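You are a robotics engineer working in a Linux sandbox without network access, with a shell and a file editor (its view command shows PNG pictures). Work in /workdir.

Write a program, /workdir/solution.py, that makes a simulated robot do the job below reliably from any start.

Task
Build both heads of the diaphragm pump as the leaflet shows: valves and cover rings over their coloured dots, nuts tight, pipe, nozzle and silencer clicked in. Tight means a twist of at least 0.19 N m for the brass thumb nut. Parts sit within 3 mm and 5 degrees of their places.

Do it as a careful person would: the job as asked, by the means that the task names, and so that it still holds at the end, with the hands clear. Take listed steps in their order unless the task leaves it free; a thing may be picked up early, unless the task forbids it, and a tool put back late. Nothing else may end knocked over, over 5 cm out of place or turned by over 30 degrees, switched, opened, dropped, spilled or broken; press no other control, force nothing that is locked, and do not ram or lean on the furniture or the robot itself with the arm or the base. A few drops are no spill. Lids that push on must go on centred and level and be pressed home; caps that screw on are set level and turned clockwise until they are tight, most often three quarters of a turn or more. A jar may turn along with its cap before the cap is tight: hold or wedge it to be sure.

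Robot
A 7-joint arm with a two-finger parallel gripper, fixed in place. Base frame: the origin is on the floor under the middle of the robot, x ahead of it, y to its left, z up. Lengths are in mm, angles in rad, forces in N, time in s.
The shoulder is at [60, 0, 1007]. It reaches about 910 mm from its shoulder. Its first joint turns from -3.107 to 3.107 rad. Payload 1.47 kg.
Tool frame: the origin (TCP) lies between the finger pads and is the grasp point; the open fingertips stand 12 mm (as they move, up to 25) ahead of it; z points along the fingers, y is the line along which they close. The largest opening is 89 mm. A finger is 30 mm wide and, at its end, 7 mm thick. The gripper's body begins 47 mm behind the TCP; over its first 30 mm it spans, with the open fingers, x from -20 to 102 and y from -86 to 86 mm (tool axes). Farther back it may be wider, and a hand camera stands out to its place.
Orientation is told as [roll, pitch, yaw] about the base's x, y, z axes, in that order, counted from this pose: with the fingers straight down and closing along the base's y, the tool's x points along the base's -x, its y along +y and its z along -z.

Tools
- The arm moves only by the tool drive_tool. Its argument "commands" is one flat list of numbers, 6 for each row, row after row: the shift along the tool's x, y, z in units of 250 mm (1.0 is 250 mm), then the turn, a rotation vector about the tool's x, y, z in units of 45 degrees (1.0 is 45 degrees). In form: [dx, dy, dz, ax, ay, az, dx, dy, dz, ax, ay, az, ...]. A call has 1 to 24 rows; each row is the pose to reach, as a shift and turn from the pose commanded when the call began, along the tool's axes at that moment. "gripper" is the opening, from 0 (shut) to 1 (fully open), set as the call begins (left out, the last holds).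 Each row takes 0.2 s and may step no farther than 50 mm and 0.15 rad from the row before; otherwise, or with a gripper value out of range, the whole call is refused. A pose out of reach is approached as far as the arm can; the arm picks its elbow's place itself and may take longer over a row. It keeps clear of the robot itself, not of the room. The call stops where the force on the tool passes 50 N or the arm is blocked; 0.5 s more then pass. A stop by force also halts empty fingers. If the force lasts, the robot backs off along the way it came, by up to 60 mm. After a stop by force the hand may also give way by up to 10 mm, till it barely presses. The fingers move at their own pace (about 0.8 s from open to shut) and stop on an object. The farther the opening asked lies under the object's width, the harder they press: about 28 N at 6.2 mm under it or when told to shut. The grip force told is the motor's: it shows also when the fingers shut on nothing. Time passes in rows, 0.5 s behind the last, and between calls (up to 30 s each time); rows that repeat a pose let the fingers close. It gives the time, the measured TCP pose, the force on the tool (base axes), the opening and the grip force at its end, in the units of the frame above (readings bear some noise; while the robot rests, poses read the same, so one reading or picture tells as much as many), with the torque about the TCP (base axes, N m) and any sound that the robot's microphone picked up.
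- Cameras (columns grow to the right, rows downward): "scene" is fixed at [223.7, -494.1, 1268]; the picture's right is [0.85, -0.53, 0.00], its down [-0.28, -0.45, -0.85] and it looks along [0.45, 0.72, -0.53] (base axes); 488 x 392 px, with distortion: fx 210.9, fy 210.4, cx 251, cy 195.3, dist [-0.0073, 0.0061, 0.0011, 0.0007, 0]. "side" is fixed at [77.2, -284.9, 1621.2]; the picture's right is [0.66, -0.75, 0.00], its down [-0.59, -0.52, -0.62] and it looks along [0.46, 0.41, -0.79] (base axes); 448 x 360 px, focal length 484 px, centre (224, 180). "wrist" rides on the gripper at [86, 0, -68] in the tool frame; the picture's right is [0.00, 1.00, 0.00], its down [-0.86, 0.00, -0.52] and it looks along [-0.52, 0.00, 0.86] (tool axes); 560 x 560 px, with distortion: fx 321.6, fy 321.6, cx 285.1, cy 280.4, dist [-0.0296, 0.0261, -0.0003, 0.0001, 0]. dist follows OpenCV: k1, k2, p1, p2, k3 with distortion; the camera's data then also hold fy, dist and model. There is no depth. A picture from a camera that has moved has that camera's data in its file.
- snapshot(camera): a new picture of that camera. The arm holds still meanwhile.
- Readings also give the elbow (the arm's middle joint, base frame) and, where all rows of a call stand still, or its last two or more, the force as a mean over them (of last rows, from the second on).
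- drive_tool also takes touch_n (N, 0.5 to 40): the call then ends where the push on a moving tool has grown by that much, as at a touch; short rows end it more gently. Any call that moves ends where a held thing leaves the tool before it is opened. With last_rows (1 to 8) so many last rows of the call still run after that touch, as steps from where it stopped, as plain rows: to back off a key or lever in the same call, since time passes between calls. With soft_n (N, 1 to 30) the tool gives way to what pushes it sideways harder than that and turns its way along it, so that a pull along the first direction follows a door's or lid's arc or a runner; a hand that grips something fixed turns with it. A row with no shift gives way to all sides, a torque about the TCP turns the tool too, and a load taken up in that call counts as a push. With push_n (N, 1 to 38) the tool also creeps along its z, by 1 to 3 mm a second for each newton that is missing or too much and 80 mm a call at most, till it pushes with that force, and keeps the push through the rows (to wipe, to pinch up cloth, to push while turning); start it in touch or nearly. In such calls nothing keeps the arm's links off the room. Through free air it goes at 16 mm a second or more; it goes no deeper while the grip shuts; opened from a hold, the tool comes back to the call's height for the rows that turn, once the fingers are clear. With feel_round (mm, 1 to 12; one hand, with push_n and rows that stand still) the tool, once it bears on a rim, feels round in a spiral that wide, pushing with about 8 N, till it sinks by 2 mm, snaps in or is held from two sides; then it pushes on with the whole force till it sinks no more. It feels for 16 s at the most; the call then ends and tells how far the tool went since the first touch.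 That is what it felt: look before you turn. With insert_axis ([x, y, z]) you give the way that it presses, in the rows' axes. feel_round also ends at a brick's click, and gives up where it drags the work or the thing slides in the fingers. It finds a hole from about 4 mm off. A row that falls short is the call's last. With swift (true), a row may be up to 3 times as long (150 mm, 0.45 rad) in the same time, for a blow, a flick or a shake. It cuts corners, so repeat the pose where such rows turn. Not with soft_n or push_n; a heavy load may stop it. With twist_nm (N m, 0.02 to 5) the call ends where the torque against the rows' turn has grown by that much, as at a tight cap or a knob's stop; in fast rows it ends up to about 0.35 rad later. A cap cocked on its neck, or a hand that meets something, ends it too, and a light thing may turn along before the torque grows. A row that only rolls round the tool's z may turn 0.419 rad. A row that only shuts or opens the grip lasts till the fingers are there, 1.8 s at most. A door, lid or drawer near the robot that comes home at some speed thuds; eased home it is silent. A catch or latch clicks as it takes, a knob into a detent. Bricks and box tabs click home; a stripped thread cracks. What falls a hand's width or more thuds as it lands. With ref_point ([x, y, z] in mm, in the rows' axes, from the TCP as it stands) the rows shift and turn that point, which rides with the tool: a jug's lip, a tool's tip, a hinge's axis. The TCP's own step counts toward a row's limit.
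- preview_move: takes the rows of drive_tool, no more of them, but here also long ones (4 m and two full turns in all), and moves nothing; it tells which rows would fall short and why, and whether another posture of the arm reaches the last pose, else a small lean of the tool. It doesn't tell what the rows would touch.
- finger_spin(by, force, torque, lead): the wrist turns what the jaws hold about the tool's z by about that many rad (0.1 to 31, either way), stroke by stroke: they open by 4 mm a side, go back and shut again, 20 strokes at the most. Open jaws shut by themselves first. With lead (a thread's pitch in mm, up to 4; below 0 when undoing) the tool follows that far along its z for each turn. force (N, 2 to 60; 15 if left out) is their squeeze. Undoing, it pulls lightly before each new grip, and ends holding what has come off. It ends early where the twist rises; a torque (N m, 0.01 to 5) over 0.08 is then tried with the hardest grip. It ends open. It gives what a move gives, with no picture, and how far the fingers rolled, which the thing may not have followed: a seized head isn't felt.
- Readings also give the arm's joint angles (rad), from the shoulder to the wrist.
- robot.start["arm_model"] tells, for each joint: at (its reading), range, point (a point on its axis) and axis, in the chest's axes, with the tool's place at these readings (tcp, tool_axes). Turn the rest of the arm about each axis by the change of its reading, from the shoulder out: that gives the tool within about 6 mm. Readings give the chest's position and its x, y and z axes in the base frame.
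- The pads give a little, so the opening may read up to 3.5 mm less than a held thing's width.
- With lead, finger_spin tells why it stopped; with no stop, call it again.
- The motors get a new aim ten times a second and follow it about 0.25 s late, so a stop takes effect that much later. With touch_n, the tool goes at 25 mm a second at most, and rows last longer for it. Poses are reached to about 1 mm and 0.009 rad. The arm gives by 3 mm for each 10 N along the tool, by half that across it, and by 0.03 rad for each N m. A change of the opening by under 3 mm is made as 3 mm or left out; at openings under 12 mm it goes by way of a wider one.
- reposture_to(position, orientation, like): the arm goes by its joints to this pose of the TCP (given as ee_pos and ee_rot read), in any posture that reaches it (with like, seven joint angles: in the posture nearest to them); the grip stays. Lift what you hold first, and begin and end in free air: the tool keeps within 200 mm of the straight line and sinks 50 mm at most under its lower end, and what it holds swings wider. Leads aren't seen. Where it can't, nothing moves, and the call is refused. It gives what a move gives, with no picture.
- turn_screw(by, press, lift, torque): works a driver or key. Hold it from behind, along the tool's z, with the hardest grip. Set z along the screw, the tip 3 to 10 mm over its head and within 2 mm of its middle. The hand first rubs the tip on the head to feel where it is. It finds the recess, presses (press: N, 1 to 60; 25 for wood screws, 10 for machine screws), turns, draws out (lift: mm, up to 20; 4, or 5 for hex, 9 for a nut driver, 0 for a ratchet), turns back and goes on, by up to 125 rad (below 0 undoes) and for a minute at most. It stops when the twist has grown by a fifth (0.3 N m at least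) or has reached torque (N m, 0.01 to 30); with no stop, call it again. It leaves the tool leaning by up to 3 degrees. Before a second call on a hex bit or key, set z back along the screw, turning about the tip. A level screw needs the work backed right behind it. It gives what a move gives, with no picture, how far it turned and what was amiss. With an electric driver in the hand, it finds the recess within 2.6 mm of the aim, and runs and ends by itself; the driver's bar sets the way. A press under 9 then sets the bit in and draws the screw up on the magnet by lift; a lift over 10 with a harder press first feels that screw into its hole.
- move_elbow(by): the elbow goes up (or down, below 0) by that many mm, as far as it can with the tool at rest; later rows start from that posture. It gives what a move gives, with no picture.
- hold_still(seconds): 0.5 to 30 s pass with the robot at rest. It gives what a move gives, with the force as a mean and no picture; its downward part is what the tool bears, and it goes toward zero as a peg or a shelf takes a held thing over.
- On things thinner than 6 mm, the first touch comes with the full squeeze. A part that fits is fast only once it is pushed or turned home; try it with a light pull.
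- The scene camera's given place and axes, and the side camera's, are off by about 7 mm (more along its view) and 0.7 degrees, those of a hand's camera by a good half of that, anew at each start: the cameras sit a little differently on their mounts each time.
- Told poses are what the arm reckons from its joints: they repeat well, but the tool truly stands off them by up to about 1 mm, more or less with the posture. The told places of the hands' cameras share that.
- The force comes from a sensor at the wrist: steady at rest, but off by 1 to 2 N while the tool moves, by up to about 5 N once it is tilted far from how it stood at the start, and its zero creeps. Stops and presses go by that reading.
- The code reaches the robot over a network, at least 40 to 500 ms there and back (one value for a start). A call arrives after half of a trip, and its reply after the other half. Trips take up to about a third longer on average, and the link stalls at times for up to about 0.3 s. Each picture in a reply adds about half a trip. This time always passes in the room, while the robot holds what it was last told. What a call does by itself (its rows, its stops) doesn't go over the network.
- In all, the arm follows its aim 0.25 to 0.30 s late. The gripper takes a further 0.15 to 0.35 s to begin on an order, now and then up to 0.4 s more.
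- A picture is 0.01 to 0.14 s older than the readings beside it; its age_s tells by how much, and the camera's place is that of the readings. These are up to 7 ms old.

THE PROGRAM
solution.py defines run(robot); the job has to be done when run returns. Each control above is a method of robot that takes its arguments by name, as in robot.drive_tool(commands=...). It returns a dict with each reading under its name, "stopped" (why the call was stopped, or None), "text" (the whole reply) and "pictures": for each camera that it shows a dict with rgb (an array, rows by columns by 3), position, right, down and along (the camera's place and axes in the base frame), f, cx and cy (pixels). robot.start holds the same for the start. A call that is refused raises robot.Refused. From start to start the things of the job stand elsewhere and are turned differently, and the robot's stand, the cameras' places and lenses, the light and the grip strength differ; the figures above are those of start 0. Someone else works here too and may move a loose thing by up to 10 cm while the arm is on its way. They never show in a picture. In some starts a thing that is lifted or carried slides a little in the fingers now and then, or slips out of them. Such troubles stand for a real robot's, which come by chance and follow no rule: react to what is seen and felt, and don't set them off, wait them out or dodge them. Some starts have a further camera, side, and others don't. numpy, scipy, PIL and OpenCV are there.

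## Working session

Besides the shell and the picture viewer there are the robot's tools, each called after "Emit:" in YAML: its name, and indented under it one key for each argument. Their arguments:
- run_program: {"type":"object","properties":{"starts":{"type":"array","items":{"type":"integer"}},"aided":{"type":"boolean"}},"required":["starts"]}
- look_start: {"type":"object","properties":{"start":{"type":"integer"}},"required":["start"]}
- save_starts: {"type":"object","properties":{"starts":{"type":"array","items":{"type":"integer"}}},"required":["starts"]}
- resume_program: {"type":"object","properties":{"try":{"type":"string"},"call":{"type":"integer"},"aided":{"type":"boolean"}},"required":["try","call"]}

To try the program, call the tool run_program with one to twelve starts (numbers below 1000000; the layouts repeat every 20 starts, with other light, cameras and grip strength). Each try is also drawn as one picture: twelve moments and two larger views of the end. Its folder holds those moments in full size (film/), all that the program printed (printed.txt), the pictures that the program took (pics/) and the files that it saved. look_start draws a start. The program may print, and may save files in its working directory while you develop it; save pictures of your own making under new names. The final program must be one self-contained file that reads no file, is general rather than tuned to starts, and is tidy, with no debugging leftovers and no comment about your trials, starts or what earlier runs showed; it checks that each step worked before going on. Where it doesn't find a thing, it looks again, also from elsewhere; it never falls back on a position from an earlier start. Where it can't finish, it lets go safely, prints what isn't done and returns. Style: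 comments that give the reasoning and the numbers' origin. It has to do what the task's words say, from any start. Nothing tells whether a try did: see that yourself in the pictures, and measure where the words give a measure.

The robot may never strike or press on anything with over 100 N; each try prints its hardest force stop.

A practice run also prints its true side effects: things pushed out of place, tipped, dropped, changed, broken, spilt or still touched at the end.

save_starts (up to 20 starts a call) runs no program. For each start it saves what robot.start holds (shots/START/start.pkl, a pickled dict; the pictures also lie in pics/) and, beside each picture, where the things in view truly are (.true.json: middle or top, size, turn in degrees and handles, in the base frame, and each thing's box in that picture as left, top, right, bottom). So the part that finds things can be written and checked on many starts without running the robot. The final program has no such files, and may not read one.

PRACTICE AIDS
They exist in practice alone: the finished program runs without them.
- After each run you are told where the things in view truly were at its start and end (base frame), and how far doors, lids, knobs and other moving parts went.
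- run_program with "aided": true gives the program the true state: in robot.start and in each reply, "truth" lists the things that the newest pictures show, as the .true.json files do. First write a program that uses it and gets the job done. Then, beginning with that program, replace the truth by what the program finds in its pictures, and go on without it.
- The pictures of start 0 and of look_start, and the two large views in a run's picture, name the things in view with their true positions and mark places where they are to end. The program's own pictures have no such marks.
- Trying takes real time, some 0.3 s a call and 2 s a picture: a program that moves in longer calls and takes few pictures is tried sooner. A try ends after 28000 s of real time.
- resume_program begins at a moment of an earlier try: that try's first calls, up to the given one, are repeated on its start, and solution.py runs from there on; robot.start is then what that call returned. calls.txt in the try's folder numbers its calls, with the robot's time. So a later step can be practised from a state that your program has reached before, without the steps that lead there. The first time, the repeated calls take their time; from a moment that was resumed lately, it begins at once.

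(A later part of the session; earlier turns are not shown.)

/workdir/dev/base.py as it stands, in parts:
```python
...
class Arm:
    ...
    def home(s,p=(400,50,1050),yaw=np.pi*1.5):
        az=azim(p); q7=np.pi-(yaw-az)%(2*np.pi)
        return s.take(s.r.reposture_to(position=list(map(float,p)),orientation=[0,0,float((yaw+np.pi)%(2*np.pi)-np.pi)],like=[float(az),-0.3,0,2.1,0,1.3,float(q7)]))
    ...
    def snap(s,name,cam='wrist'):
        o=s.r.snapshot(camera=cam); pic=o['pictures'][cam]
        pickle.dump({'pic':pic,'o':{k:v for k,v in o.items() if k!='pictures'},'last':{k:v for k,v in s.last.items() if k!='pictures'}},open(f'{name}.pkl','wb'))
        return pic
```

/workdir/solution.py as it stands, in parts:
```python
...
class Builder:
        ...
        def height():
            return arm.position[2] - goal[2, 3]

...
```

```bash
cd /workdir && head -3 src/10_geometry.py && cat > src/00_about.py <<'EOF'
"""Builds both heads of the diaphragm pump, in the leaflet's order.

1. Survey: the wrist camera looks over the bench from eight places. Things are
   found by their colours from above, and measured by fitting their edges. The
   crankcase also serves to calibrate the camera and the bench's height.
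2. Each part is measured again, gripped, carried low to its seat and fed in by
   touch. Nuts are spun on up to a torque, and push fits pressed till they snap.
   A last picture checks that the part is home.
3. A part that has been moved or has slipped is looked for anew. It is then
   dragged into the open, stood up or set on a free spot, as the need is.

The wrist camera does all the seeing: the fixed ones are off by 7 mm, and a
plate has 0.7 mm of play on its studs.
"""

EOF
dev/build.sh final; cat src/*.py | grep -v '#DEV$' | awk 'length>120'; grep -n -i -E "#.*\b(trial|try|tries|tried|run|runs|start|starts|earlier|layout|debug|todo|seed)\b" solution.py; echo ---; python3 - <<'EOF'
import ast,re
s=open('/workdir/solution.py').read(); t=ast.parse(s)
for n in ast.walk(t):
    if isinstance(n,(ast.FunctionDef,ast.ClassDef,ast.Module)):
        d=ast.get_docstring(n) or ''
        if re.search(r'\b(trial|run|runs|start|starts|earlier|layout|debug)\b',d): print(getattr(n,'name','module'),':',d)
# variables assigned but never read, per function
for f in ast.walk(t):
    if isinstance(f,ast.FunctionDef):
        st={x.id for x in ast.walk(f) if isinstance(x,ast.Name) and isinstance(x.ctx,ast.Store)}; ld={x.id for x in ast.walk(f) if isinstance(x,ast.Name) and isinstance(x.ctx,ast.Load)}
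        args={a.arg for a in f.args.args}-{'self'}
        if (st|args)-ld-{'_'}: print('unused in',f.name,(st|args)-ld-{'_'})
import builtins
top={n.name for n in t.body if isinstance(n,(ast.FunctionDef,ast.ClassDef))}|{x.id for n in ast.walk(t) for x in [n] if isinstance(x,ast.Name) and isinstance(x.ctx,ast.Store)}|{a.arg for n in ast.walk(t) if isinstance(n,ast.arguments) for a in n.args+[n.vararg,n.kwarg] if a}|{n.name for n in ast.walk(t) if isinstance(n,(ast.FunctionDef,ast.ExceptHandler))}|{(a.asname or a.name) for n in t.body if isinstance(n,(ast.Import,ast.ImportFrom)) for a in n.names}
print('undefined:',{x.id for x in ast.walk(t) if isinstance(x,ast.Name)}-top-set(dir(builtins)))
EOF
echo ---; grep -n "#" solution.py | grep -v "# --" | cut -c1-170 | sed -n 1,140p
```

```text
from functools import cached_property, lru_cache
from itertools import islice, product
from operator import itemgetter
1420:        self.spent = []         # tool poses in which a grip has failed, or a drag has been tried
---
find_leaflet : It faces the robot from up to 300 mm behind the crankcase; other leaflets and the wall's foot lie farther off.

Its long margin tells little about where it lies along it, so the fit starts from several places.
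undefined: set()
---
28:# Poses (4 x 4 matrices; mm and rad)
95:# Shapes: edges to match with a picture, and solids that hide or obstruct
97:# An edge is (points, tangents, radius). With a radius it is one side of a
98:# tube's outline, which moves round the tube with the viewpoint.
276:# The kit. Sizes were measured by fitting these shapes to close pictures.
279:BENCH_Z = 720.0                 # first guess; the calibration measures it
280:DECK = 66.2                     # the crankcase's top face over the bench
286:# The crankcase's frame: origin on the bench under the middle of the deck,
287:# x to the right as one faces the name plate, y toward the motor.
302:# The leaflet is only an obstacle: an A3 sheet that leans back at 61 degrees.
303:# Its pattern is its pale lower margin, with bare bench in front and at both ends.
328:        self.below = max(-low[2], 0)            # how far a stem reaches under the origin
335:# Let go at a slight tilt, a stubby part settles by itself; the valve would topple only at 0.6.
393:# The pipe, the nozzle and the silencer have the same push-in stem and collar.
394:# The pipe's collars are chamfered.
437:# The tray's pockets hold these parts upright by their stems.
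476:# Fitting shapes to pictures
479:# The wrist camera's usual place and axes in the tool frame, from comparing
480:# told camera poses with told tool poses.
490:        # The square root evens out edges in shadow and edges in light.
559:        # The cameras' grain makes slopes of up to about 3.
624:    # Expected errors: the mount 4 mm (more along its view) and 0.4 degrees;
625:    # the crankcase stands level; each told pose is good to 0.15 mm.
654:# Finding things: colour patterns matched with a top view made of several pictures
657:MAP_LOW, MAP_HIGH = np.array([120.0, -600.0]), np.array([1000.0, 740.0])      # all that the arm can reach
720:    # One step of yaw moves the pattern's farthest corner by two cells.
763:        # Real things reach a sum of 1.2 (in blurred pictures) to 1.9.
786:    # The leaflet reaches a sum of 1.15 to 1.65.
791:# Finding how a part lies, whichever way it has fallen
798:    # Sobel's weights sum to 8; slopes of 3 are grain.
864:        # Sunk into the bench, the wrong way up might suit better than the right one.
880:    # A round part's x is made level.
906:# The arm
910:EMPTY_GAP = 7.0                         # wider than a stud, narrower than any part
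913:SHORTEST, LONGEST = 150.0, 635.0        # the usual stretch, short of the folded and the straight arm (649)
914:LIGHT_TOUCH = 4.5                       # N; the reading is off by up to 2 N while the tool moves
916:GIVE = np.array([0.15, 0.15, 0.3])      # mm for each N, by the data sheet
1059:    # The wrist, 250 mm behind the tool, cuts 3 mm off the arc where the fingers' direction turns by 0.3.
1077:        self.holds = False      # whether a part should be in the fingers
1078:        self.snaps = 0          # how many push fits have been heard to snap
1080:        self.sightings = []     # for each picture: the tool's pose as it was read, and the camera's
1107:        # A call that pushes by itself leaves the commanded pose some mm from the aim.
1119:        # Both errors are expected to be some ten times a reading's noise.
1142:            # The last pose is repeated, so that the lagging arm has arrived when it is read.
1170:            # Close to the robot there may be no way by the joints; rows steer the elbow round the mast.
1182:# Choosing grips
1185:HOVER = 25      # mm between the fingertips and a part while the camera looks at it
1186:# The robot's own column, as wide as it looks in the pictures.
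1222:        # A rolled hand keeps its lower finger 2 mm off the bench.
1224:        # A pitched hand moves sideways till the part is near the fingertips' lower corner.
1228:        # A nut is spun about the tool's axis, so it has to be held square.
1300:        # Most grips fail at the fingertips, which are quick to test.
1383:# What stands where
1391:        self.is_fast = False        # whether it has been screwed tight or has snapped in
1415:        self.is_measured = False        # whether z and the camera have been calibrated
1418:        self.searched = []      # places where a close look has found nothing
1419:        self.barred = []        # poses at which a part could not be put down
1420:        self.spent = []         # tool poses in which a grip has failed, or a drag has been tried
1474:            # The pump shows over 0.8 of its edges, other places under 0.3.
1476:                # A close look is better than a survey, which may be 3 mm off.
1512:        # Whatever lies within the ring of these things is bench.
1690:# Building the pump
1693:# Where the camera looks down from: distance from the shoulder, bearing in
1694:# degrees and the last joint's angle. Near the robot the hand is turned
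1695:# sideways, so that the fingers don't hide the bench's front edge.
1699:# Views of the crankcase from all round: distance, the last joint's angle and pitch.
1701:# Views of a fallen part from four sides and from above: the last joint's angle and pitch.
1703:ROOM = 18                       # mm kept from things on the way; three times what a swing may stray
1704:TOLERANCE = 3.0                 # mm: the task's
1705:# N m, call by call: a third over what the task calls tight. The pads slip
1706:# at about 0.3; where they do so sooner, a tenth over will do.
1708:SNAP_FORCE = 47.0               # N: push fits take up to 45, and the arm stops at 50
1709:PATIENCE = 20                   # moves in a row that fit no part; a trouble counts as three
1715:        self.part, self.grip = None, None       # the part in the fingers, and how it was taken
1716:        self.held = None                        # its pose in the tool frame
1934:        # The arm's height is off by up to a millimetre, which shows where the camera looks from the side.
1937:        # In the hand's shadow, a dark part may show less than half of its edges.
1942:        # Low grips come within 2 mm of the bench, so the fingers may touch it at the very end.
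1945:        # Two views from different heights tell the part's height, which one alone would mix up with its x.
1951:        # The fingers push the part along the line on which they close.
2005:            # 3 mm more make a push of 3 to 6 N, which is enough to take a cover along.
2102:            # One picture shows both the part and its seat, so the camera's errors cancel.
2114:            # The fingertips bear on the nozzle's collar; on the others they slip at about 22 N.
2127:        # A snap tells more surely than the picture, which may put a plug 3 mm too high.
2128:        # A plug that has twice borne more than any push fit takes was home already.
2161:        # A stop by force halts empty fingers where they are, and then they don't press.
2170:            # Till the fingers have been opened, the robot would stop the next move for the loss.
```

```bash
cd /workdir && cp solution.py tmp/final_035.py && md5sum solution.py && grep -c "DEV" solution.py; grep -h "spin" runs/034_start23[28]/log.txt | cut -c1-330 | head -6
```

```text
8fac63f101c55e421e6f71e491c6cc1e  solution.py
0
[624] spin [651.87 -33.29 872.31] [ 0.38  0.2  -3.44] [0.11, -0.06, -0.02] fingers rolled: 18.85 | strokes: 7
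[625] spin [651.57 -32.69 869.11] [ 0.08  0.8  -6.64] [0.18, -0.1, -0.02] fingers rolled: 15.708 | strokes: 6
[626] spin [652.17 -33.39 868.11] [ 0.68  0.1  -7.64] [0.13, -0.08, -0.02] fingers rolled: 2.775 | strokes: 3 | stopped: the twist at the wrist rose to the torque asked for
[674] spin [604.58  89.11 873.81] [-0.39  0.14 -2.18] [0.15, -0.08, -0.02] fingers rolled: 19.024 | strokes: 7
[675] spin [604.98  90.01 871.01] [ 0.01  1.04 -4.98] [0.11, -0.08, -0.03] fingers rolled: 15.359 | strokes: 6
[676] spin [605.18  89.21 870.01] [ 0.21  0.24 -5.98] [0.08, -0.07, -0.03] fingers rolled: 3.613 | strokes: 4 | stopped: the twist at the wrist rose to the torque asked for
```

Emit:
run_program:
  starts: [229,230,231,233,234,235,236,237,239,243,252,258]

```text
start 229: the program ran to its end; ended at 2057 s after 967 calls; force stops 0; side effects: none; picture: runs/035_start229/film.png
truly, at the start (base frame, mm): pump crankcase middle [450.0, 65.0, 784.0], turned 89.0 degrees; black diaphragm middle [458.0, 385.0, 736.0], turned -87.0 degrees; cream valve block middle [283.0, -10.0, 732.0], turned 53.0 degrees; green check valve middle [286.0, 191.0, 730.0], turned 18.0 degrees; red check valve middle [511.0, 200.0, 730.0], turned -144.0 degrees; blue head cover middle [542.0, -174.0, 734.0], turned -97.0 degrees; black diaphragm middle [462.0, 321.0, 736.0], turned -87.0 degrees; cream valve block middle [243.0, 110.0, 732.0], turned 6.0 degrees; green check valve middle [325.0, 343.0, 730.0], turned -146.0 degrees; red check valve middle [445.0, 180.0, 730.0], turned 170.0 degrees; silver head cover middle [392.0, -111.0, 734.0], turned -88.0 degrees; brass thumb nut middle [533.0, 418.0, 727.0], turned -87.0 degrees; brass thumb nut middle [282.0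, 368.0, 727.0], turned 124.0 degrees; brass thumb nut middle [222.0, 296.0, 727.0], turned -154.0 degrees; brass thumb nut middle [243.0, 511.0, 727.0], turned -167.0 degrees; copper bridge pipe middle [408.0, 299.0, 751.0], turned -87.0 degrees
truly, at the end (base frame, mm): pump crankcase middle [450.0, 65.0, 784.0], turned 89.0 degrees; black diaphragm middle [501.0, 120.0, 785.0], turned -116.0 degrees; cream valve block middle [501.0, 120.0, 798.0], turned -91.0 degrees; green check valve middle [500.0, 106.0, 811.0], turned 71.0 degrees; red check valve middle [501.0, 134.0, 811.0], turned 123.0 degrees; blue head cover middle [500.0, 10.0, 824.0], turned 89.0 degrees; black diaphragm middle [499.0, 10.0, 785.0], turned -83.0 degrees; cream valve block middle [500.0, 10.0, 798.0], turned -91.0 degrees; green check valve middle [499.0, -4.0, 811.0], turned 124.0 degrees; red check valve middle [500.0, 24.0, 811.0], turned 64.0 degrees; silver head cover middle [500.0, 120.0, 824.0], turned 90.0 degrees; brass thumb nut middle [535.0, 9.0, 845.0], turned -145.0 degrees; brass thumb nut middle [464.0, 10.0, 845.0], turned 51.0 degrees; brass thumb nut middle [536.0, 119.0, 845.0], turned 146.0 degrees; brass thumb nut middle [465.0, 120.0, 845.0], turned 129.0 degrees; copper bridge pipe middle [500.0, 65.0, 852.0], turned -90.0 degrees
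Trouble: the part slipped out of the fingers. Looking again.

start 230: the program ran to its end; ended at 1931 s after 851 calls; force stops 0; side effects: none; picture: runs/035_start230/film.png
truly, at the start (base frame, mm): pump crankcase middle [554.0, -16.0, 784.0], turned -88.0 degrees; black diaphragm middle [507.0, 315.0, 736.0], turned -74.0 degrees; cream valve block middle [389.0, -54.0, 732.0], turned 8.0 degrees; green check valve middle [391.0, 271.0, 730.0], turned 146.0 degrees; red check valve middle [462.0, 376.0, 730.0], turned 67.0 degrees; blue head cover middle [640.0, -274.0, 734.0], turned -65.0 degrees; black diaphragm middle [524.0, 254.0, 736.0], turned -74.0 degrees; cream valve block middle [496.0, -284.0, 732.0], turned 63.0 degrees; green check valve middle [353.0, 63.0, 730.0], turned 147.0 degrees; red check valve middle [640.0, 133.0, 730.0], turned -71.0 degrees; silver head cover middle [466.0, -178.0, 734.0], turned -106.0 degrees; brass thumb nut middle [640.0, 179.0, 727.0], turned 137.0 degrees; brass thumb nut middle [523.0, 403.0, 727.0], turned 140.0 degrees; brass thumb nut middle [351.0, 205.0, 727.0], turned 32.0 degrees; brass thumb nut middle [417.0, 106.0, 727.0], turned 137.0 degrees; copper bridge pipe middle [476.0, 221.0, 751.0], turned -74.0 degrees
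truly, at the end (base frame, mm): pump crankcase middle [554.0, -16.0, 784.0], turned -88.0 degrees; black diaphragm middle [502.0, 37.0, 785.0], turned -102.0 degrees; cream valve block middle [502.0, 38.0, 798.0], turned 92.0 degrees; green check valve middle [506.0, -59.0, 811.0], turned 18.0 degrees; red check valve middle [503.0, 23.0, 811.0], turned 146.0 degrees; blue head cover middle [503.0, 37.0, 824.0], turned -88.0 degrees; black diaphragm middle [507.0, -73.0, 785.0], turned -95.0 degrees; cream valve block middle [506.0, -73.0, 798.0], turned 91.0 degrees; green check valve middle [502.0, 52.0, 811.0], turned 127.0 degrees; red check valve middle [507.0, -87.0, 811.0], turned -142.0 degrees; silver head cover middle [507.0, -72.0, 824.0], turned -87.0 degrees; brass thumb nut middle [471.0, -74.0, 845.0], turned 74.0 degrees; brass thumb nut middle [542.0, -71.0, 845.0], turned 86.0 degrees; brass thumb nut middle [466.0, 36.0, 845.0], turned -15.0 degrees; brass thumb nut middle [537.0, 39.0, 845.0], turned -149.0 degrees; copper bridge pipe middle [505.0, -18.0, 852.0], turned 92.0 degrees

start 231: the program ran to its end; ended at 2428 s after 1218 calls; force stops 0; side effects: none; picture: runs/035_start231/film.png
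truly, at the start (base frame, mm): pump crankcase middle [654.0, -40.0, 784.0], turned -6.0 degrees; black diaphragm middle [650.0, 251.0, 736.0], turned -90.0 degrees; cream valve block middle [482.0, -21.0, 732.0], turned 27.0 degrees; green check valve middle [532.0, 307.0, 730.0], turned -126.0 degrees; red check valve middle [442.0, 205.0, 730.0], turned 133.0 degrees; blue head cover middle [581.0, -311.0, 734.0], turned -108.0 degrees; black diaphragm middle [650.0, 187.0, 736.0], turned -90.0 degrees; cream valve block middle [460.0, -269.0, 732.0], turned -162.0 degrees; green check valve middle [452.0, 87.0, 730.0], turned -102.0 degrees; red check valve middle [746.0, 126.0, 730.0], turned 102.0 degrees; silver head cover middle [572.0, -195.0, 734.0], turned -87.0 degrees; brass thumb nut middle [631.0, 344.0, 727.0], turned -78.0 degrees; brass thumb nut middle [505.0, 160.0, 727.0], turned -160.0 degrees; brass thumb nut middle [528.0, 237.0, 727.0], turned 23.0 degrees; brass thumb nut middle [477.0, -112.0, 727.0], turned 34.0 degrees; copper bridge pipe middle [595.0, 168.0, 751.0], turned -90.0 degrees
truly, at the end (base frame, mm): pump crankcase middle [654.0, -40.0, 784.0], turned -6.0 degrees; black diaphragm middle [703.0, -96.0, 785.0], turned 159.0 degrees; cream valve block middle [594.0, -84.0, 798.0], turned -5.0 degrees; green check valve middle [581.0, -82.0, 811.0], turned -177.0 degrees; red check valve middle [717.0, -98.0, 811.0], turned 96.0 degrees; blue head cover middle [594.0, -84.0, 824.0], turned -7.0 degrees; black diaphragm middle [594.0, -84.0, 785.0], turned -179.0 degrees; cream valve block middle [703.0, -96.0, 798.0], turned 174.0 degrees; green check valve middle [690.0, -95.0, 811.0], turned 145.0 degrees; red check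 valve middle [608.0, -85.0, 811.0], turned 116.0 degrees; silver head cover middle [704.0, -96.0, 824.0], turned -6.0 degrees; brass thumb nut middle [700.0, -131.0, 845.0], turned -135.0 degrees; brass thumb nut middle [598.0, -49.0, 845.0], turned 149.0 degrees; brass thumb nut middle [590.0, -119.0, 845.0], turned -9.0 degrees; brass thumb nut middle [707.0, -61.0, 845.0], turned 54.0 degrees; copper bridge pipe middle [649.0, -90.0, 852.0], turned 173.0 degrees
Trouble: the valve block is no longer where it was seen. Looking again.
Trouble: the part slipped out of the fingers. Looking again.

start 233: the program ran to its end; ended at 2193 s after 920 calls; force stops 0; side effects: none; picture: runs/035_start233/film.png
truly, at the start (base frame, mm): pump crankcase middle [534.0, -79.0, 784.0], turned -180.0 degrees; black diaphragm middle [599.0, 235.0, 736.0], turned -84.0 degrees; cream valve block middle [378.0, -223.0, 732.0], turned 60.0 degrees; green check valve middle [355.0, 202.0, 730.0], turned -127.0 degrees; red check valve middle [383.0, -30.0, 730.0], turned -93.0 degrees; blue head cover middle [557.0, -363.0, 734.0], turned -74.0 degrees; black diaphragm middle [606.0, 171.0, 736.0], turned -84.0 degrees; cream valve block middle [433.0, -353.0, 732.0], turned 80.0 degrees; green check valve middle [684.0, 283.0, 730.0], turned 85.0 degrees; red check valve middle [489.0, 144.0, 730.0], turned -86.0 degrees; silver head cover middle [586.0, -248.0, 734.0], turned -110.0 degrees; brass thumb nut middle [483.0, 199.0, 727.0], turned 1.0 degrees; brass thumb nut middle [406.0, 130.0, 727.0], turned 104.0 degrees; brass thumb nut middle [431.0, 208.0, 727.0], turned -1.0 degrees; brass thumb nut middle [396.0, 29.0, 727.0], turned -8.0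 degrees; copper bridge pipe middle [553.0, 146.0, 751.0], turned -84.0 degrees
truly, at the end (base frame, mm): pump crankcase middle [534.0, -79.0, 784.0], turned -180.0 degrees; black diaphragm middle [589.0, -29.0, 785.0], turned 173.0 degrees; cream valve block middle [479.0, -30.0, 798.0], turned -1.0 degrees; green check valve middle [603.0, -30.0, 811.0], turned -167.0 degrees; red check valve middle [465.0, -30.0, 811.0], turned 174.0 degrees; blue head cover middle [589.0, -29.0, 824.0], turned -180.0 degrees; black diaphragm middle [479.0, -29.0, 785.0], turned -173.0 degrees; cream valve block middle [589.0, -30.0, 798.0], turned 1.0 degrees; green check valve middle [493.0, -30.0, 811.0], turned 70.0 degrees; red check valve middle [575.0, -30.0, 811.0], turned 177.0 degrees; silver head cover middle [480.0, -30.0, 824.0], turned -180.0 degrees; brass thumb nut middle [479.0, 6.0, 845.0], turned -30.0 degrees; brass thumb nut middle [589.0, 6.0, 845.0], turned 70.0 degrees; brass thumb nut middle [479.0, -65.0, 845.0], turned -49.0 degrees; brass thumb nut middle [589.0, -65.0, 845.0], turned -33.0 degrees; copper bridge pipe middle [534.0, -30.0, 852.0], turned -180.0 degrees
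Trouble: the green valve is no longer where it was seen. Looking again.

start 234: the program ran to its end; ended at 1885 s after 876 calls; force stops 0; side effects: none; picture: runs/035_start234/film.png
truly, at the start (base frame, mm): pump crankcase middle [553.0, -93.0, 784.0], turned -4.0 degrees; black diaphragm middle [578.0, 207.0, 736.0], turned -90.0 degrees; cream valve block middle [397.0, -78.0, 732.0], turned 177.0 degrees; green check valve middle [429.0, 136.0, 730.0], turned 101.0 degrees; red check valve middle [418.0, 39.0, 730.0], turned 176.0 degrees; blue head cover middle [616.0, -359.0, 734.0], turned -94.0 degrees; black diaphragm middle [578.0, 143.0, 736.0], turned -90.0 degrees; cream valve block middle [367.0, -351.0, 732.0], turned 93.0 degrees; green check valve middle [311.0, -61.0, 730.0], turned 179.0 degrees; red check valve middle [338.0, -206.0, 730.0], turned 45.0 degrees; silver head cover middle [554.0, -268.0, 734.0], turned -97.0 degrees; brass thumb nut middle [395.0, 223.0, 727.0], turned 5.0 degrees; brass thumb nut middle [341.0, 45.0, 727.0], turned -132.0 degrees; brass thumb nut middle [455.0, 83.0, 727.0], turned 20.0 degrees; brass thumb nut middle [361.0, 142.0, 727.0], turned 83.0 degrees; copper bridge pipe middle [523.0, 124.0, 751.0], turned -90.0 degrees
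truly, at the end (base frame, mm): pump crankcase middle [553.0, -93.0, 784.0], turned -4.0 degrees; black diaphragm middle [604.0, -146.0, 785.0], turned 161.0 degrees; cream valve block middle [494.0, -140.0, 798.0], turned 176.0 degrees; green check valve middle [481.0, -138.0, 811.0], turned 75.0 degrees; red check valve middle [509.0, -140.0, 811.0], turned 74.0 degrees; blue head cover middle [495.0, -139.0, 824.0], turned -4.0 degrees; black diaphragm middle [494.0, -139.0, 785.0], turned -176.0 degrees; cream valve block middle [604.0, -147.0, 798.0], turned -5.0 degrees; green check valve middle [590.0, -145.0, 811.0], turned -171.0 degrees; red check valve middle [618.0, -148.0, 811.0], turned -12.0 degrees; silver head cover middle [604.0, -147.0, 824.0], turned -4.0 degrees; brass thumb nut middle [492.0, -174.0, 845.0], turned -56.0 degrees; brass thumb nut middle [601.0, -182.0, 845.0], turned -167.0 degrees; brass thumb nut middle [606.0, -111.0, 845.0], turned -12.0 degrees; brass thumb nut middle [497.0, -104.0, 845.0], turned 35.0 degrees; copper bridge pipe middle [550.0, -143.0, 852.0], turned 176.0 degrees

start 235: the program ran to its end; ended at 1835 s after 807 calls; force stops 0; side effects: none; picture: runs/035_start235/film.png
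truly, at the start (base frame, mm): pump crankcase middle [595.0, -41.0, 784.0], turned -91.0 degrees; black diaphragm middle [618.0, 281.0, 736.0], turned -91.0 degrees; cream valve block middle [403.0, -202.0, 732.0], turned 167.0 degrees; green check valve middle [548.0, 355.0, 730.0], turned 127.0 degrees; red check valve middle [483.0, 102.0, 730.0], turned -7.0 degrees; blue head cover middle [664.0, -336.0, 734.0], turned -79.0 degrees; black diaphragm middle [617.0, 217.0, 736.0], turned -91.0 degrees; cream valve block middle [433.0, -319.0, 732.0], turned 104.0 degrees; green check valve middle [357.0, 67.0, 730.0], turned 38.0 degrees; red check valve middle [687.0, 329.0, 730.0], turned -77.0 degrees; silver head cover middle [590.0, -204.0, 734.0], turned -117.0 degrees; brass thumb nut middle [387.0, 109.0, 727.0], turned -10.0 degrees; brass thumb nut middle [403.0, -1.0, 727.0], turned 101.0 degrees; brass thumb nut middle [484.0, -238.0, 727.0], turned 137.0 degrees; brass thumb nut middle [796.0, 243.0, 727.0], turned 106.0 degrees; copper bridge pipe middle [562.0, 199.0, 751.0], turned -91.0 degrees
truly, at the end (base frame, mm): pump crankcase middle [595.0, -41.0, 784.0], turned -91.0 degrees; black diaphragm middle [546.0, 15.0, 785.0], turned -114.0 degrees; cream valve block middle [546.0, 16.0, 798.0], turned -91.0 degrees; green check valve middle [547.0, 29.0, 811.0], turned 169.0 degrees; red check valve middle [546.0, 1.0, 811.0], turned -91.0 degrees; blue head cover middle [547.0, 15.0, 824.0], turned -91.0 degrees; black diaphragm middle [544.0, -95.0, 785.0], turned -98.0 degrees; cream valve block middle [544.0, -95.0, 798.0], turned 89.0 degrees; green check valve middle [545.0, -81.0, 811.0], turned 24.0 degrees; red check valve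 middle [544.0, -109.0, 811.0], turned 164.0 degrees; silver head cover middle [545.0, -95.0, 824.0], turned -91.0 degrees; brass thumb nut middle [509.0, -94.0, 845.0], turned -44.0 degrees; brass thumb nut middle [580.0, -96.0, 845.0], turned 51.0 degrees; brass thumb nut middle [582.0, 14.0, 845.0], turned 154.0 degrees; brass thumb nut middle [882.0, 294.0, 727.0], turned 101.0 degrees; copper bridge pipe middle [562.0, 198.0, 751.0], turned -91.0 degrees
Trouble: the fingers missed the thumb nut. Looking again.
Trouble: the fingers can't get at the thumb nut. Looking again.
Trouble: the fingers can't get at the thumb nut. Looking again.
Trouble: the fingers can't get at the thumb nut. Looking again.
Trouble: the fingers can't get at the thumb nut. Looking again.
Trouble: the fingers can't get at the thumb nut. Looking again.
Trouble: the fingers can't get at the thumb nut. Looking again.
Not done: the thumb nut at (-55, -36) on the crankcase.
Not done: the pipe at (0, 0) on the crankcase.
Not done: the nozzle at (-69, 0) on the crankcase.
Not done: the silencer at (69, 0) on the crankcase.

start 236: the program ran to its end; ended at 2641 s after 1304 calls; force stops 0; side effects: none; picture: runs/035_start236/film.png
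truly, at the start (base frame, mm): pump crankcase middle [552.0, 10.0, 784.0], turned 162.0 degrees; black diaphragm middle [678.0, 307.0, 736.0], turned -90.0 degrees; cream valve block middle [466.0, -158.0, 732.0], turned -86.0 degrees; green check valve middle [595.0, 371.0, 730.0], turned -6.0 degrees; red check valve middle [483.0, 223.0, 730.0], turned -96.0 degrees; blue head cover middle [552.0, -282.0, 734.0], turned -101.0 degrees; black diaphragm middle [678.0, 243.0, 736.0], turned -90.0 degrees; cream valve block middle [745.0, -68.0, 732.0], turned -16.0 degrees; green check valve middle [528.0, 224.0, 730.0], turned 109.0 degrees; red check valve middle [412.0, 170.0, 730.0], turned -71.0 degrees; silver head cover middle [669.0, -189.0, 734.0], turned -88.0 degrees; brass thumb nut middle [837.0, 309.0, 727.0], turned -78.0 degrees; brass thumb nut middle [751.0, 370.0, 727.0], turned 140.0 degrees; brass thumb nut middle [487.0, 354.0, 727.0], turned 37.0 degrees; brass thumb nut middle [740.0, 20.0, 727.0], turned -180.0 degrees; copper bridge pipe middle [623.0, 224.0, 751.0], turned -90.0 degrees
truly, at the end (base frame, mm): pump crankcase middle [552.0, 10.0, 784.0], turned 162.0 degrees; black diaphragm middle [619.0, 40.0, 785.0], turned -56.0 degrees; cream valve block middle [516.0, 75.0, 798.0], turned -18.0 degrees; green check valve middle [529.0, 70.0, 811.0], turned -97.0 degrees; red check valve middle [606.0, 44.0, 811.0], turned -53.0 degrees; blue head cover middle [620.0, 40.0, 824.0], turned 162.0 degrees; black diaphragm middle [515.0, 74.0, 785.0], turned -25.0 degrees; cream valve block middle [619.0, 40.0, 798.0], turned -17.0 degrees; green check valve middle [633.0, 36.0, 811.0], turned 68.0 degrees; red check valve middle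 [502.0, 79.0, 811.0], turned -23.0 degrees; silver head cover middle [515.0, 75.0, 824.0], turned 162.0 degrees; brass thumb nut middle [630.0, 74.0, 845.0], turned -60.0 degrees; brass thumb nut middle [608.0, 7.0, 845.0], turned 162.0 degrees; brass thumb nut middle [526.0, 108.0, 845.0], turned -13.0 degrees; brass thumb nut middle [504.0, 41.0, 845.0], turned -158.0 degrees; copper bridge pipe middle [567.0, 57.0, 852.0], turned 162.0 degrees
Trouble: the part slipped out of the fingers. Looking again.
Trouble: the thumb nut did not stay where it was put. Looking again.
Trouble: the part slipped out of the fingers. Looking again.

start 237: the program ran to its end; ended at 2122 s after 961 calls; force stops 0; side effects: none; picture: runs/035_start237/film.png
truly, at the start (base frame, mm): pump crankcase middle [600.0, -100.0, 784.0], turned -90.0 degrees; black diaphragm middle [635.0, 188.0, 736.0], turned -85.0 degrees; cream valve block middle [470.0, 49.0, 732.0], turned 78.0 degrees; green check valve middle [495.0, 164.0, 730.0], turned 69.0 degrees; red check valve middle [399.0, -118.0, 730.0], turned 51.0 degrees; blue head cover middle [538.0, -374.0, 734.0], turned -73.0 degrees; black diaphragm middle [641.0, 124.0, 736.0], turned -85.0 degrees; cream valve block middle [431.0, -247.0, 732.0], turned 174.0 degrees; green check valve middle [492.0, 221.0, 730.0], turned 143.0 degrees; red check valve middle [428.0, 207.0, 730.0], turned 92.0 degrees; silver head cover middle [577.0, -271.0, 734.0], turned -76.0 degrees; brass thumb nut middle [552.0, 256.0, 727.0], turned -17.0 degrees; brass thumb nut middle [628.0, 287.0, 727.0], turned 132.0 degrees; brass thumb nut middle [383.0, -27.0, 727.0], turned -62.0 degrees; brass thumb nut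 middle [460.0, -141.0, 727.0], turned 44.0 degrees; copper bridge pipe middle [588.0, 100.0, 751.0], turned -85.0 degrees
truly, at the end (base frame, mm): pump crankcase middle [600.0, -100.0, 784.0], turned -90.0 degrees; black diaphragm middle [550.0, -155.0, 785.0], turned -112.0 degrees; cream valve block middle [550.0, -45.0, 798.0], turned 90.0 degrees; green check valve middle [550.0, -141.0, 811.0], turned 47.0 degrees; red check valve middle [550.0, -59.0, 811.0], turned 97.0 degrees; blue head cover middle [551.0, -45.0, 824.0], turned -90.0 degrees; black diaphragm middle [550.0, -45.0, 785.0], turned -97.0 degrees; cream valve block middle [550.0, -155.0, 798.0], turned -91.0 degrees; green check valve middle [550.0, -31.0, 811.0], turned 23.0 degrees; red check valve middle [550.0, -169.0, 811.0], turned -35.0 degrees; silver head cover middle [551.0, -155.0, 824.0], turned -90.0 degrees; brass thumb nut middle [586.0, -45.0, 845.0], turned -97.0 degrees; brass thumb nut middle [515.0, -155.0, 845.0], turned 70.0 degrees; brass thumb nut middle [515.0, -45.0, 845.0], turned -52.0 degrees; brass thumb nut middle [586.0, -155.0, 845.0], turned -169.0 degrees; copper bridge pipe middle [551.0, -100.0, 852.0], turned 90.0 degrees
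Trouble: the thumb nut is no longer where it was seen. Looking again.

start 239: the program ran to its end; ended at 2215 s after 897 calls; force stops 0; side effects: none; picture: runs/035_start239/film.png
truly, at the start (base frame, mm): pump crankcase middle [603.0, -78.0, 784.0], turned -88.0 degrees; black diaphragm middle [628.0, 208.0, 736.0], turned -97.0 degrees; cream valve block middle [443.0, -320.0, 732.0], turned -67.0 degrees; green check valve middle [482.0, 88.0, 730.0], turned 163.0 degrees; red check valve middle [388.0, 60.0, 730.0], turned -118.0 degrees; blue head cover middle [580.0, -320.0, 734.0], turned -117.0 degrees; black diaphragm middle [621.0, 144.0, 736.0], turned -97.0 degrees; cream valve block middle [419.0, -134.0, 732.0], turned 23.0 degrees; green check valve middle [484.0, 165.0, 730.0], turned -152.0 degrees; red check valve middle [577.0, 288.0, 730.0], turned -75.0 degrees; silver head cover middle [524.0, -217.0, 734.0], turned -96.0 degrees; brass thumb nut middle [397.0, 282.0, 727.0], turned 32.0 degrees; brass thumb nut middle [411.0, -35.0, 727.0], turned 42.0 degrees; brass thumb nut middle [456.0, 19.0, 727.0], turned 0.0 degrees; brass thumb nut middle [451.0, 239.0, 727.0], turned 25.0 degrees; copper bridge pipe middle [564.0, 132.0, 751.0], turned -97.0 degrees
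truly, at the end (base frame, mm): pump crankcase middle [603.0, -78.0, 784.0], turned -88.0 degrees; black diaphragm middle [556.0, -134.0, 785.0], turned -129.0 degrees; cream valve block middle [555.0, -134.0, 798.0], turned -89.0 degrees; green check valve middle [551.0, -10.0, 811.0], turned 141.0 degrees; red check valve middle [555.0, -148.0, 811.0], turned -123.0 degrees; blue head cover middle [552.0, -24.0, 824.0], turned -88.0 degrees; black diaphragm middle [552.0, -24.0, 785.0], turned -97.0 degrees; cream valve block middle [552.0, -24.0, 798.0], turned 92.0 degrees; green check valve middle [555.0, -120.0, 811.0], turned 97.0 degrees; red check valve middle [552.0, -38.0, 811.0], turned 151.0 degrees; silver head cover middle [556.0, -135.0, 824.0], turned -88.0 degrees; brass thumb nut middle [520.0, -135.0, 845.0], turned -33.0 degrees; brass thumb nut middle [591.0, -133.0, 845.0], turned 70.0 degrees; brass thumb nut middle [516.0, -25.0, 845.0], turned -135.0 degrees; brass thumb nut middle [587.0, -23.0, 845.0], turned -22.0 degrees; copper bridge pipe middle [554.0, -79.0, 852.0], turned 92.0 degrees

start 243: the program ran to its end; ended at 2013 s after 886 calls; force stops 0; side effects: none; picture: runs/035_start243/film.png
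truly, at the start (base frame, mm): pump crankcase middle [560.0, 13.0, 784.0], turned -90.0 degrees; black diaphragm middle [561.0, 365.0, 736.0], turned -90.0 degrees; cream valve block middle [394.0, 68.0, 732.0], turned 152.0 degrees; green check valve middle [391.0, 228.0, 730.0], turned -106.0 degrees; red check valve middle [433.0, 249.0, 730.0], turned -25.0 degrees; blue head cover middle [470.0, -244.0, 734.0], turned -95.0 degrees; black diaphragm middle [560.0, 301.0, 736.0], turned -90.0 degrees; cream valve block middle [418.0, -133.0, 732.0], turned -72.0 degrees; green check valve middle [640.0, 206.0, 730.0], turned -163.0 degrees; red check valve middle [744.0, 346.0, 730.0], turned 86.0 degrees; silver head cover middle [549.0, -149.0, 734.0], turned -78.0 degrees; brass thumb nut middle [453.0, 158.0, 727.0], turned -122.0 degrees; brass thumb nut middle [541.0, 442.0, 727.0], turned 24.0 degrees; brass thumb nut middle [339.0, 389.0, 727.0], turned -138.0 degrees; brass thumb nut middle [541.0, 166.0, 727.0], turned -79.0 degrees; copper bridge pipe middle [505.0, 282.0, 751.0], turned -90.0 degrees
truly, at the end (base frame, mm): pump crankcase middle [560.0, 13.0, 784.0], turned -90.0 degrees; black diaphragm middle [509.0, -42.0, 785.0], turned -128.0 degrees; cream valve block middle [509.0, -41.0, 798.0], turned 90.0 degrees; green check valve middle [511.0, 82.0, 811.0], turned -144.0 degrees; red check valve middle [510.0, 55.0, 811.0], turned 35.0 degrees; blue head cover middle [511.0, 68.0, 824.0], turned -91.0 degrees; black diaphragm middle [510.0, 68.0, 785.0], turned -82.0 degrees; cream valve block middle [510.0, 68.0, 798.0], turned -91.0 degrees; green check valve middle [510.0, -27.0, 811.0], turned 168.0 degrees; red check valve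 middle [509.0, -55.0, 811.0], turned -59.0 degrees; silver head cover middle [510.0, -42.0, 824.0], turned -91.0 degrees; brass thumb nut middle [474.0, -41.0, 845.0], turned 117.0 degrees; brass thumb nut middle [545.0, -42.0, 845.0], turned -49.0 degrees; brass thumb nut middle [474.0, 69.0, 845.0], turned 164.0 degrees; brass thumb nut middle [545.0, 68.0, 845.0], turned -173.0 degrees; copper bridge pipe middle [510.0, 13.0, 852.0], turned -90.0 degrees

start 252: the program ran to its end; ended at 2298 s after 956 calls; force stops 0; side effects: none; picture: runs/035_start252/film.png
truly, at the start (base frame, mm): pump crankcase middle [580.0, 37.0, 784.0], turned 78.0 degrees; black diaphragm middle [661.0, 318.0, 736.0], turned -108.0 degrees; cream valve block middle [401.0, -135.0, 732.0], turned 129.0 degrees; green check valve middle [540.0, 430.0, 730.0], turned 128.0 degrees; red check valve middle [497.0, 231.0, 730.0], turned -128.0 degrees; blue head cover middle [623.0, -213.0, 734.0], turned -102.0 degrees; black diaphragm middle [641.0, 257.0, 736.0], turned -108.0 degrees; cream valve block middle [446.0, -241.0, 732.0], turned -69.0 degrees; green check valve middle [704.0, 411.0, 730.0], turned -156.0 degrees; red check valve middle [414.0, 256.0, 730.0], turned -170.0 degrees; silver head cover middle [545.0, -129.0, 734.0], turned -90.0 degrees; brass thumb nut middle [802.0, 308.0, 727.0], turned -3.0 degrees; brass thumb nut middle [496.0, 429.0, 727.0], turned 86.0 degrees; brass thumb nut middle [450.0, 214.0, 727.0], turned 109.0 degrees; brass thumb nut middle [398.0, 306.0, 727.0], turned -163.0 degrees; copper bridge pipe middle [583.0, 255.0, 751.0], turned -108.0 degrees
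truly, at the end (base frame, mm): pump crankcase middle [580.0, 37.0, 784.0], turned 78.0 degrees; black diaphragm middle [640.0, 81.0, 785.0], turned -125.0 degrees; cream valve block middle [617.0, -27.0, 798.0], turned 77.0 degrees; green check valve middle [614.0, -41.0, 811.0], turned -167.0 degrees; red check valve middle [620.0, -13.0, 811.0], turned -170.0 degrees; blue head cover middle [618.0, -27.0, 824.0], turned 78.0 degrees; black diaphragm middle [617.0, -27.0, 785.0], turned -94.0 degrees; cream valve block middle [641.0, 81.0, 798.0], turned -102.0 degrees; green check valve middle [637.0, 67.0, 811.0], turned -144.0 degrees; red check valve middle [643.0, 94.0, 811.0], turned 89.0 degrees; silver head cover middle [641.0, 80.0, 824.0], turned 78.0 degrees; brass thumb nut middle [582.0, -20.0, 845.0], turned 63.0 degrees; brass thumb nut middle [675.0, 73.0, 845.0], turned 32.0 degrees; brass thumb nut middle [652.0, -34.0, 845.0], turned 66.0 degrees; brass thumb nut middle [605.0, 88.0, 845.0], turned 156.0 degrees; copper bridge pipe middle [629.0, 27.0, 852.0], turned -102.0 degrees

start 258: the program ran to its end; ended at 2492 s after 1106 calls; force stops 1, the hardest at 50 N; side effects: none; picture: runs/035_start258/film.png
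truly, at the start (base frame, mm): pump crankcase middle [671.0, 311.0, 784.0], turned -46.0 degrees; black diaphragm middle [474.0, 555.0, 736.0], turned -45.0 degrees; cream valve block middle [664.0, 83.0, 732.0], turned -23.0 degrees; green check valve middle [277.0, 439.0, 730.0], turned 127.0 degrees; red check valve middle [577.0, 379.0, 730.0], turned 68.0 degrees; blue head cover middle [794.0, 38.0, 734.0], turned -45.0 degrees; black diaphragm middle [520.0, 510.0, 736.0], turned -45.0 degrees; cream valve block middle [504.0, 222.0, 732.0], turned 61.0 degrees; green check valve middle [431.0, 286.0, 730.0], turned -118.0 degrees; red check valve middle [243.0, 412.0, 730.0], turned -53.0 degrees; silver head cover middle [816.0, 255.0, 734.0], turned -32.0 degrees; brass thumb nut middle [408.0, 346.0, 727.0], turned -57.0 degrees; brass thumb nut middle [292.0, 485.0, 727.0], turned -41.0 degrees; brass thumb nut middle [644.0, 484.0, 727.0], turned -81.0 degrees; brass thumb nut middle [384.0, 567.0, 727.0], turned -122.0 degrees; copper bridge pipe middle [494.0, 457.0, 751.0], turned -45.0 degrees
truly, at the end (base frame, mm): pump crankcase middle [671.0, 311.0, 784.0], turned -46.0 degrees; black diaphragm middle [673.0, 236.0, 785.0], turned -62.0 degrees; cream valve block middle [673.0, 236.0, 798.0], turned -46.0 degrees; green check valve middle [587.0, 326.0, 811.0], turned 55.0 degrees; red check valve middle [606.0, 306.0, 811.0], turned -24.0 degrees; blue head cover middle [597.0, 316.0, 824.0], turned -45.0 degrees; black diaphragm middle [597.0, 316.0, 785.0], turned -54.0 degrees; cream valve block middle [597.0, 315.0, 798.0], turned 134.0 degrees; green check valve middle [664.0, 246.0, 811.0], turned -110.0 degrees; red check valve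 middle [683.0, 226.0, 811.0], turned -167.0 degrees; silver head cover middle [674.0, 236.0, 824.0], turned -46.0 degrees; brass thumb nut middle [699.0, 261.0, 845.0], turned -93.0 degrees; brass thumb nut middle [623.0, 340.0, 845.0], turned -91.0 degrees; brass thumb nut middle [572.0, 291.0, 845.0], turned -77.0 degrees; brass thumb nut middle [648.0, 212.0, 845.0], turned 140.0 degrees; copper bridge pipe middle [636.0, 276.0, 853.0], turned 134.0 degrees
Trouble: the part slipped out of the fingers. Looking again.
Trouble: the part slipped out of the fingers. Looking again.
```

```bash
cd /workdir; md5sum solution.py; ls runs | tail -15; ls runs/035_start235 runs/035_start235/pics | head -120; cat runs/035_start235/printed.txt
```

```text
8fac63f101c55e421e6f71e491c6cc1e  solution.py
034_start228
034_start232
034_start238
035_start229
035_start230
035_start231
035_start233
035_start234
035_start235
035_start236
035_start237
035_start239
035_start243
035_start252
035_start258
runs/035_start235:
calls.txt
film
film.png
pics
printed.txt
solution.py

runs/035_start235/pics:
000_scene.json
000_scene.png
000_side.json
000_side.png
000_wrist.json
000_wrist.png
006_wrist.json
006_wrist.png
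009_wrist.json
009_wrist.png
013_wrist.json
013_wrist.png
016_wrist.json
016_wrist.png
020_wrist.json
020_wrist.png
023_wrist.json
023_wrist.png
027_wrist.json
027_wrist.png
030_wrist.json
030_wrist.png
040_wrist.json
040_wrist.png
046_wrist.json
046_wrist.png
052_wrist.json
052_wrist.png
058_wrist.json
058_wrist.png
064_wrist.json
064_wrist.png
074_wrist.json
074_wrist.png
079_wrist.json
079_wrist.png
082_wrist.json
082_wrist.png
103_wrist.json
103_wrist.png
111_wrist.json
111_wrist.png
122_wrist.json
122_wrist.png
126_wrist.json
126_wrist.png
130_wrist.json
130_wrist.png
147_wrist.json
147_wrist.png
156_wrist.json
156_wrist.png
165_wrist.json
165_wrist.png
169_wrist.json
169_wrist.png
172_wrist.json
172_wrist.png
189_wrist.json
189_wrist.png
198_wrist.json
198_wrist.png
207_wrist.json
207_wrist.png
211_wrist.json
211_wrist.png
214_wrist.json
214_wrist.png
231_wrist.json
231_wrist.png
240_wrist.json
240_wrist.png
248_wrist.json
248_wrist.png
252_wrist.json
252_wrist.png
256_wrist.json
256_wrist.png
272_wrist.json
272_wrist.png
280_wrist.json
280_wrist.png
288_wrist.json
288_wrist.png
292_wrist.json
292_wrist.png
295_wrist.json
295_wrist.png
310_wrist.json
310_wrist.png
317_wrist.json
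317_wrist.png
327_wrist.json
327_wrist.png
331_wrist.json
331_wrist.png
334_wrist.json
334_wrist.png
359_wrist.json
359_wrist.png
367_wrist.json
367_wrist.png
377_wrist.json
377_wrist.png
381_wrist.json
381_wrist.png
384_wrist.json
384_wrist.png
401_wrist.json
401_wrist.png
409_wrist.json
Trouble: the fingers missed the thumb nut. Looking again.
Trouble: the fingers can't get at the thumb nut. Looking again.
Trouble: the fingers can't get at the thumb nut. Looking again.
Trouble: the fingers can't get at the thumb nut. Looking again.
Trouble: the fingers can't get at the thumb nut. Looking again.
Trouble: the fingers can't get at the thumb nut. Looking again.
Trouble: the fingers can't get at the thumb nut. Looking again.
Not done: the thumb nut at (-55, -36) on the crankcase.
Not done: the pipe at (0, 0) on the crankcase.
Not done: the nozzle at (-69, 0) on the crankcase.
Not done: the silencer at (69, 0) on the crankcase.
```

```bash
cd /workdir; ls runs/035_start235/pics | grep png | tail -50; tail -130 runs/035_start235/calls.txt | cut -c1-220
```

```text
668_wrist.png
671_wrist.png
674_wrist.png
677_wrist.png
681_wrist.png
692_wrist.png
699_wrist.png
709_wrist.png
717_wrist.png
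726_wrist.png
733_wrist.png
736_wrist.png
739_wrist.png
742_wrist.png
745_wrist.png
748_wrist.png
751_wrist.png
755_wrist.png
761_wrist.png
764_wrist.png
767_wrist.png
770_wrist.png
773_wrist.png
776_wrist.png
779_wrist.png
782_wrist.png
789_wrist.png
792_wrist.png
795_wrist.png
798_wrist.png
801_wrist.png
804_wrist.png
807_wrist.png
810_wrist.png
816_wrist.png
819_wrist.png
822_wrist.png
825_wrist.png
829_wrist.png
832_wrist.png
835_wrist.png
838_wrist.png
844_wrist.png
847_wrist.png
850_wrist.png
853_wrist.png
856_wrist.png
859_wrist.png
862_wrist.png
865_wrist.png
678 1513.5 s reposture_to
679 1514.6 s hold_still
680 1514.7 s snapshot
681 1519.7 s reposture_to
682 1520.8 s hold_still
683 1520.9 s snapshot
684 1522.4 s reposture_to
685 1523.5 s hold_still
686 1523.6 s snapshot
687 1527.3 s reposture_to
688 1528.4 s hold_still
689 1528.5 s snapshot
690 1529.8 s reposture_to
691 1530.9 s hold_still
692 1531.0 s snapshot
693 1532.7 s reposture_to
694 1533.8 s hold_still
695 1533.9 s snapshot
696 1536.6 s reposture_to
697 1537.7 s hold_still
698 1537.8 s snapshot
699 1570.2 s reposture_to
700 1571.6 s reposture_to
701 1572.4 s drive_tool
702 1575.2 s reposture_to
703 1576.3 s hold_still
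704 1576.4 s snapshot
705 1578.1 s reposture_to
706 1579.2 s hold_still
707 1579.3 s snapshot
708 1584.4 s reposture_to
709 1585.5 s hold_still
710 1585.6 s snapshot
711 1587.7 s reposture_to
712 1588.8 s hold_still
713 1588.8 s snapshot
714 1592.5 s reposture_to
715 1593.6 s hold_still
716 1593.7 s snapshot
717 1595.9 s reposture_to
718 1597.2 s hold_still
719 1597.2 s snapshot
720 1599.4 s reposture_to
721 1600.5 s hold_still
722 1600.6 s snapshot
723 1602.0 s reposture_to
724 1603.1 s hold_still
725 1603.2 s snapshot
726 1635.3 s reposture_to
727 1636.6 s reposture_to
728 1637.5 s drive_tool
729 1640.3 s reposture_to
730 1641.4 s hold_still
731 1641.5 s snapshot
732 1643.8 s reposture_to
733 1644.9 s hold_still
734 1645.0 s snapshot
735 1650.1 s reposture_to
736 1651.2 s hold_still
737 1651.3 s snapshot
738 1652.6 s reposture_to
739 1653.7 s hold_still
740 1653.8 s snapshot
741 1657.5 s reposture_to
742 1658.6 s hold_still
743 1658.7 s snapshot
744 1660.9 s reposture_to
745 1662.0 s hold_still
746 1662.0 s snapshot
747 1663.6 s reposture_to
748 1664.7 s hold_still
749 1664.8 s snapshot
750 1667.0 s reposture_to
751 1668.0 s hold_still
752 1668.2 s snapshot
753 1700.3 s reposture_to
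754 1701.6 s reposture_to
755 1702.4 s drive_tool
756 1705.2 s reposture_to
757 1706.3 s hold_still
758 1706.4 s snapshot
759 1708.8 s reposture_to
760 1709.9 s hold_still
761 1710.0 s snapshot
762 1715.8 s reposture_to
763 1716.9 s hold_still
764 1717.0 s snapshot
765 1719.2 s reposture_to
766 1720.2 s hold_still
767 1720.3 s snapshot
768 1724.0 s reposture_to
769 1725.1 s hold_still
770 1725.2 s snapshot
771 1727.5 s reposture_to
772 1728.6 s hold_still
773 1728.7 s snapshot
774 1731.2 s reposture_to
775 1732.3 s hold_still
776 1732.4 s snapshot
777 1734.5 s reposture_to
778 1735.6 s hold_still
779 1735.7 s snapshot
780 1767.5 s reposture_to
781 1768.9 s reposture_to
782 1770.5 s drive_tool
783 1773.3 s reposture_to
784 1774.5 s hold_still
785 1774.5 s snapshot
786 1776.8 s reposture_to
787 1777.9 s hold_still
788 1778.0 s snapshot
789 1783.9 s reposture_to
790 1785.0 s hold_still
791 1785.1 s snapshot
792 1787.2 s reposture_to
793 1788.3 s hold_still
794 1788.4 s snapshot
795 1792.0 s reposture_to
796 1793.1 s hold_still
797 1793.2 s snapshot
798 1795.4 s reposture_to
799 1796.5 s hold_still
800 1796.6 s snapshot
801 1798.8 s reposture_to
802 1799.9 s hold_still
803 1800.0 s snapshot
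804 1801.3 s reposture_to
805 1802.4 s hold_still
806 1802.5 s snapshot
807 1834.6 s drive_tool
```

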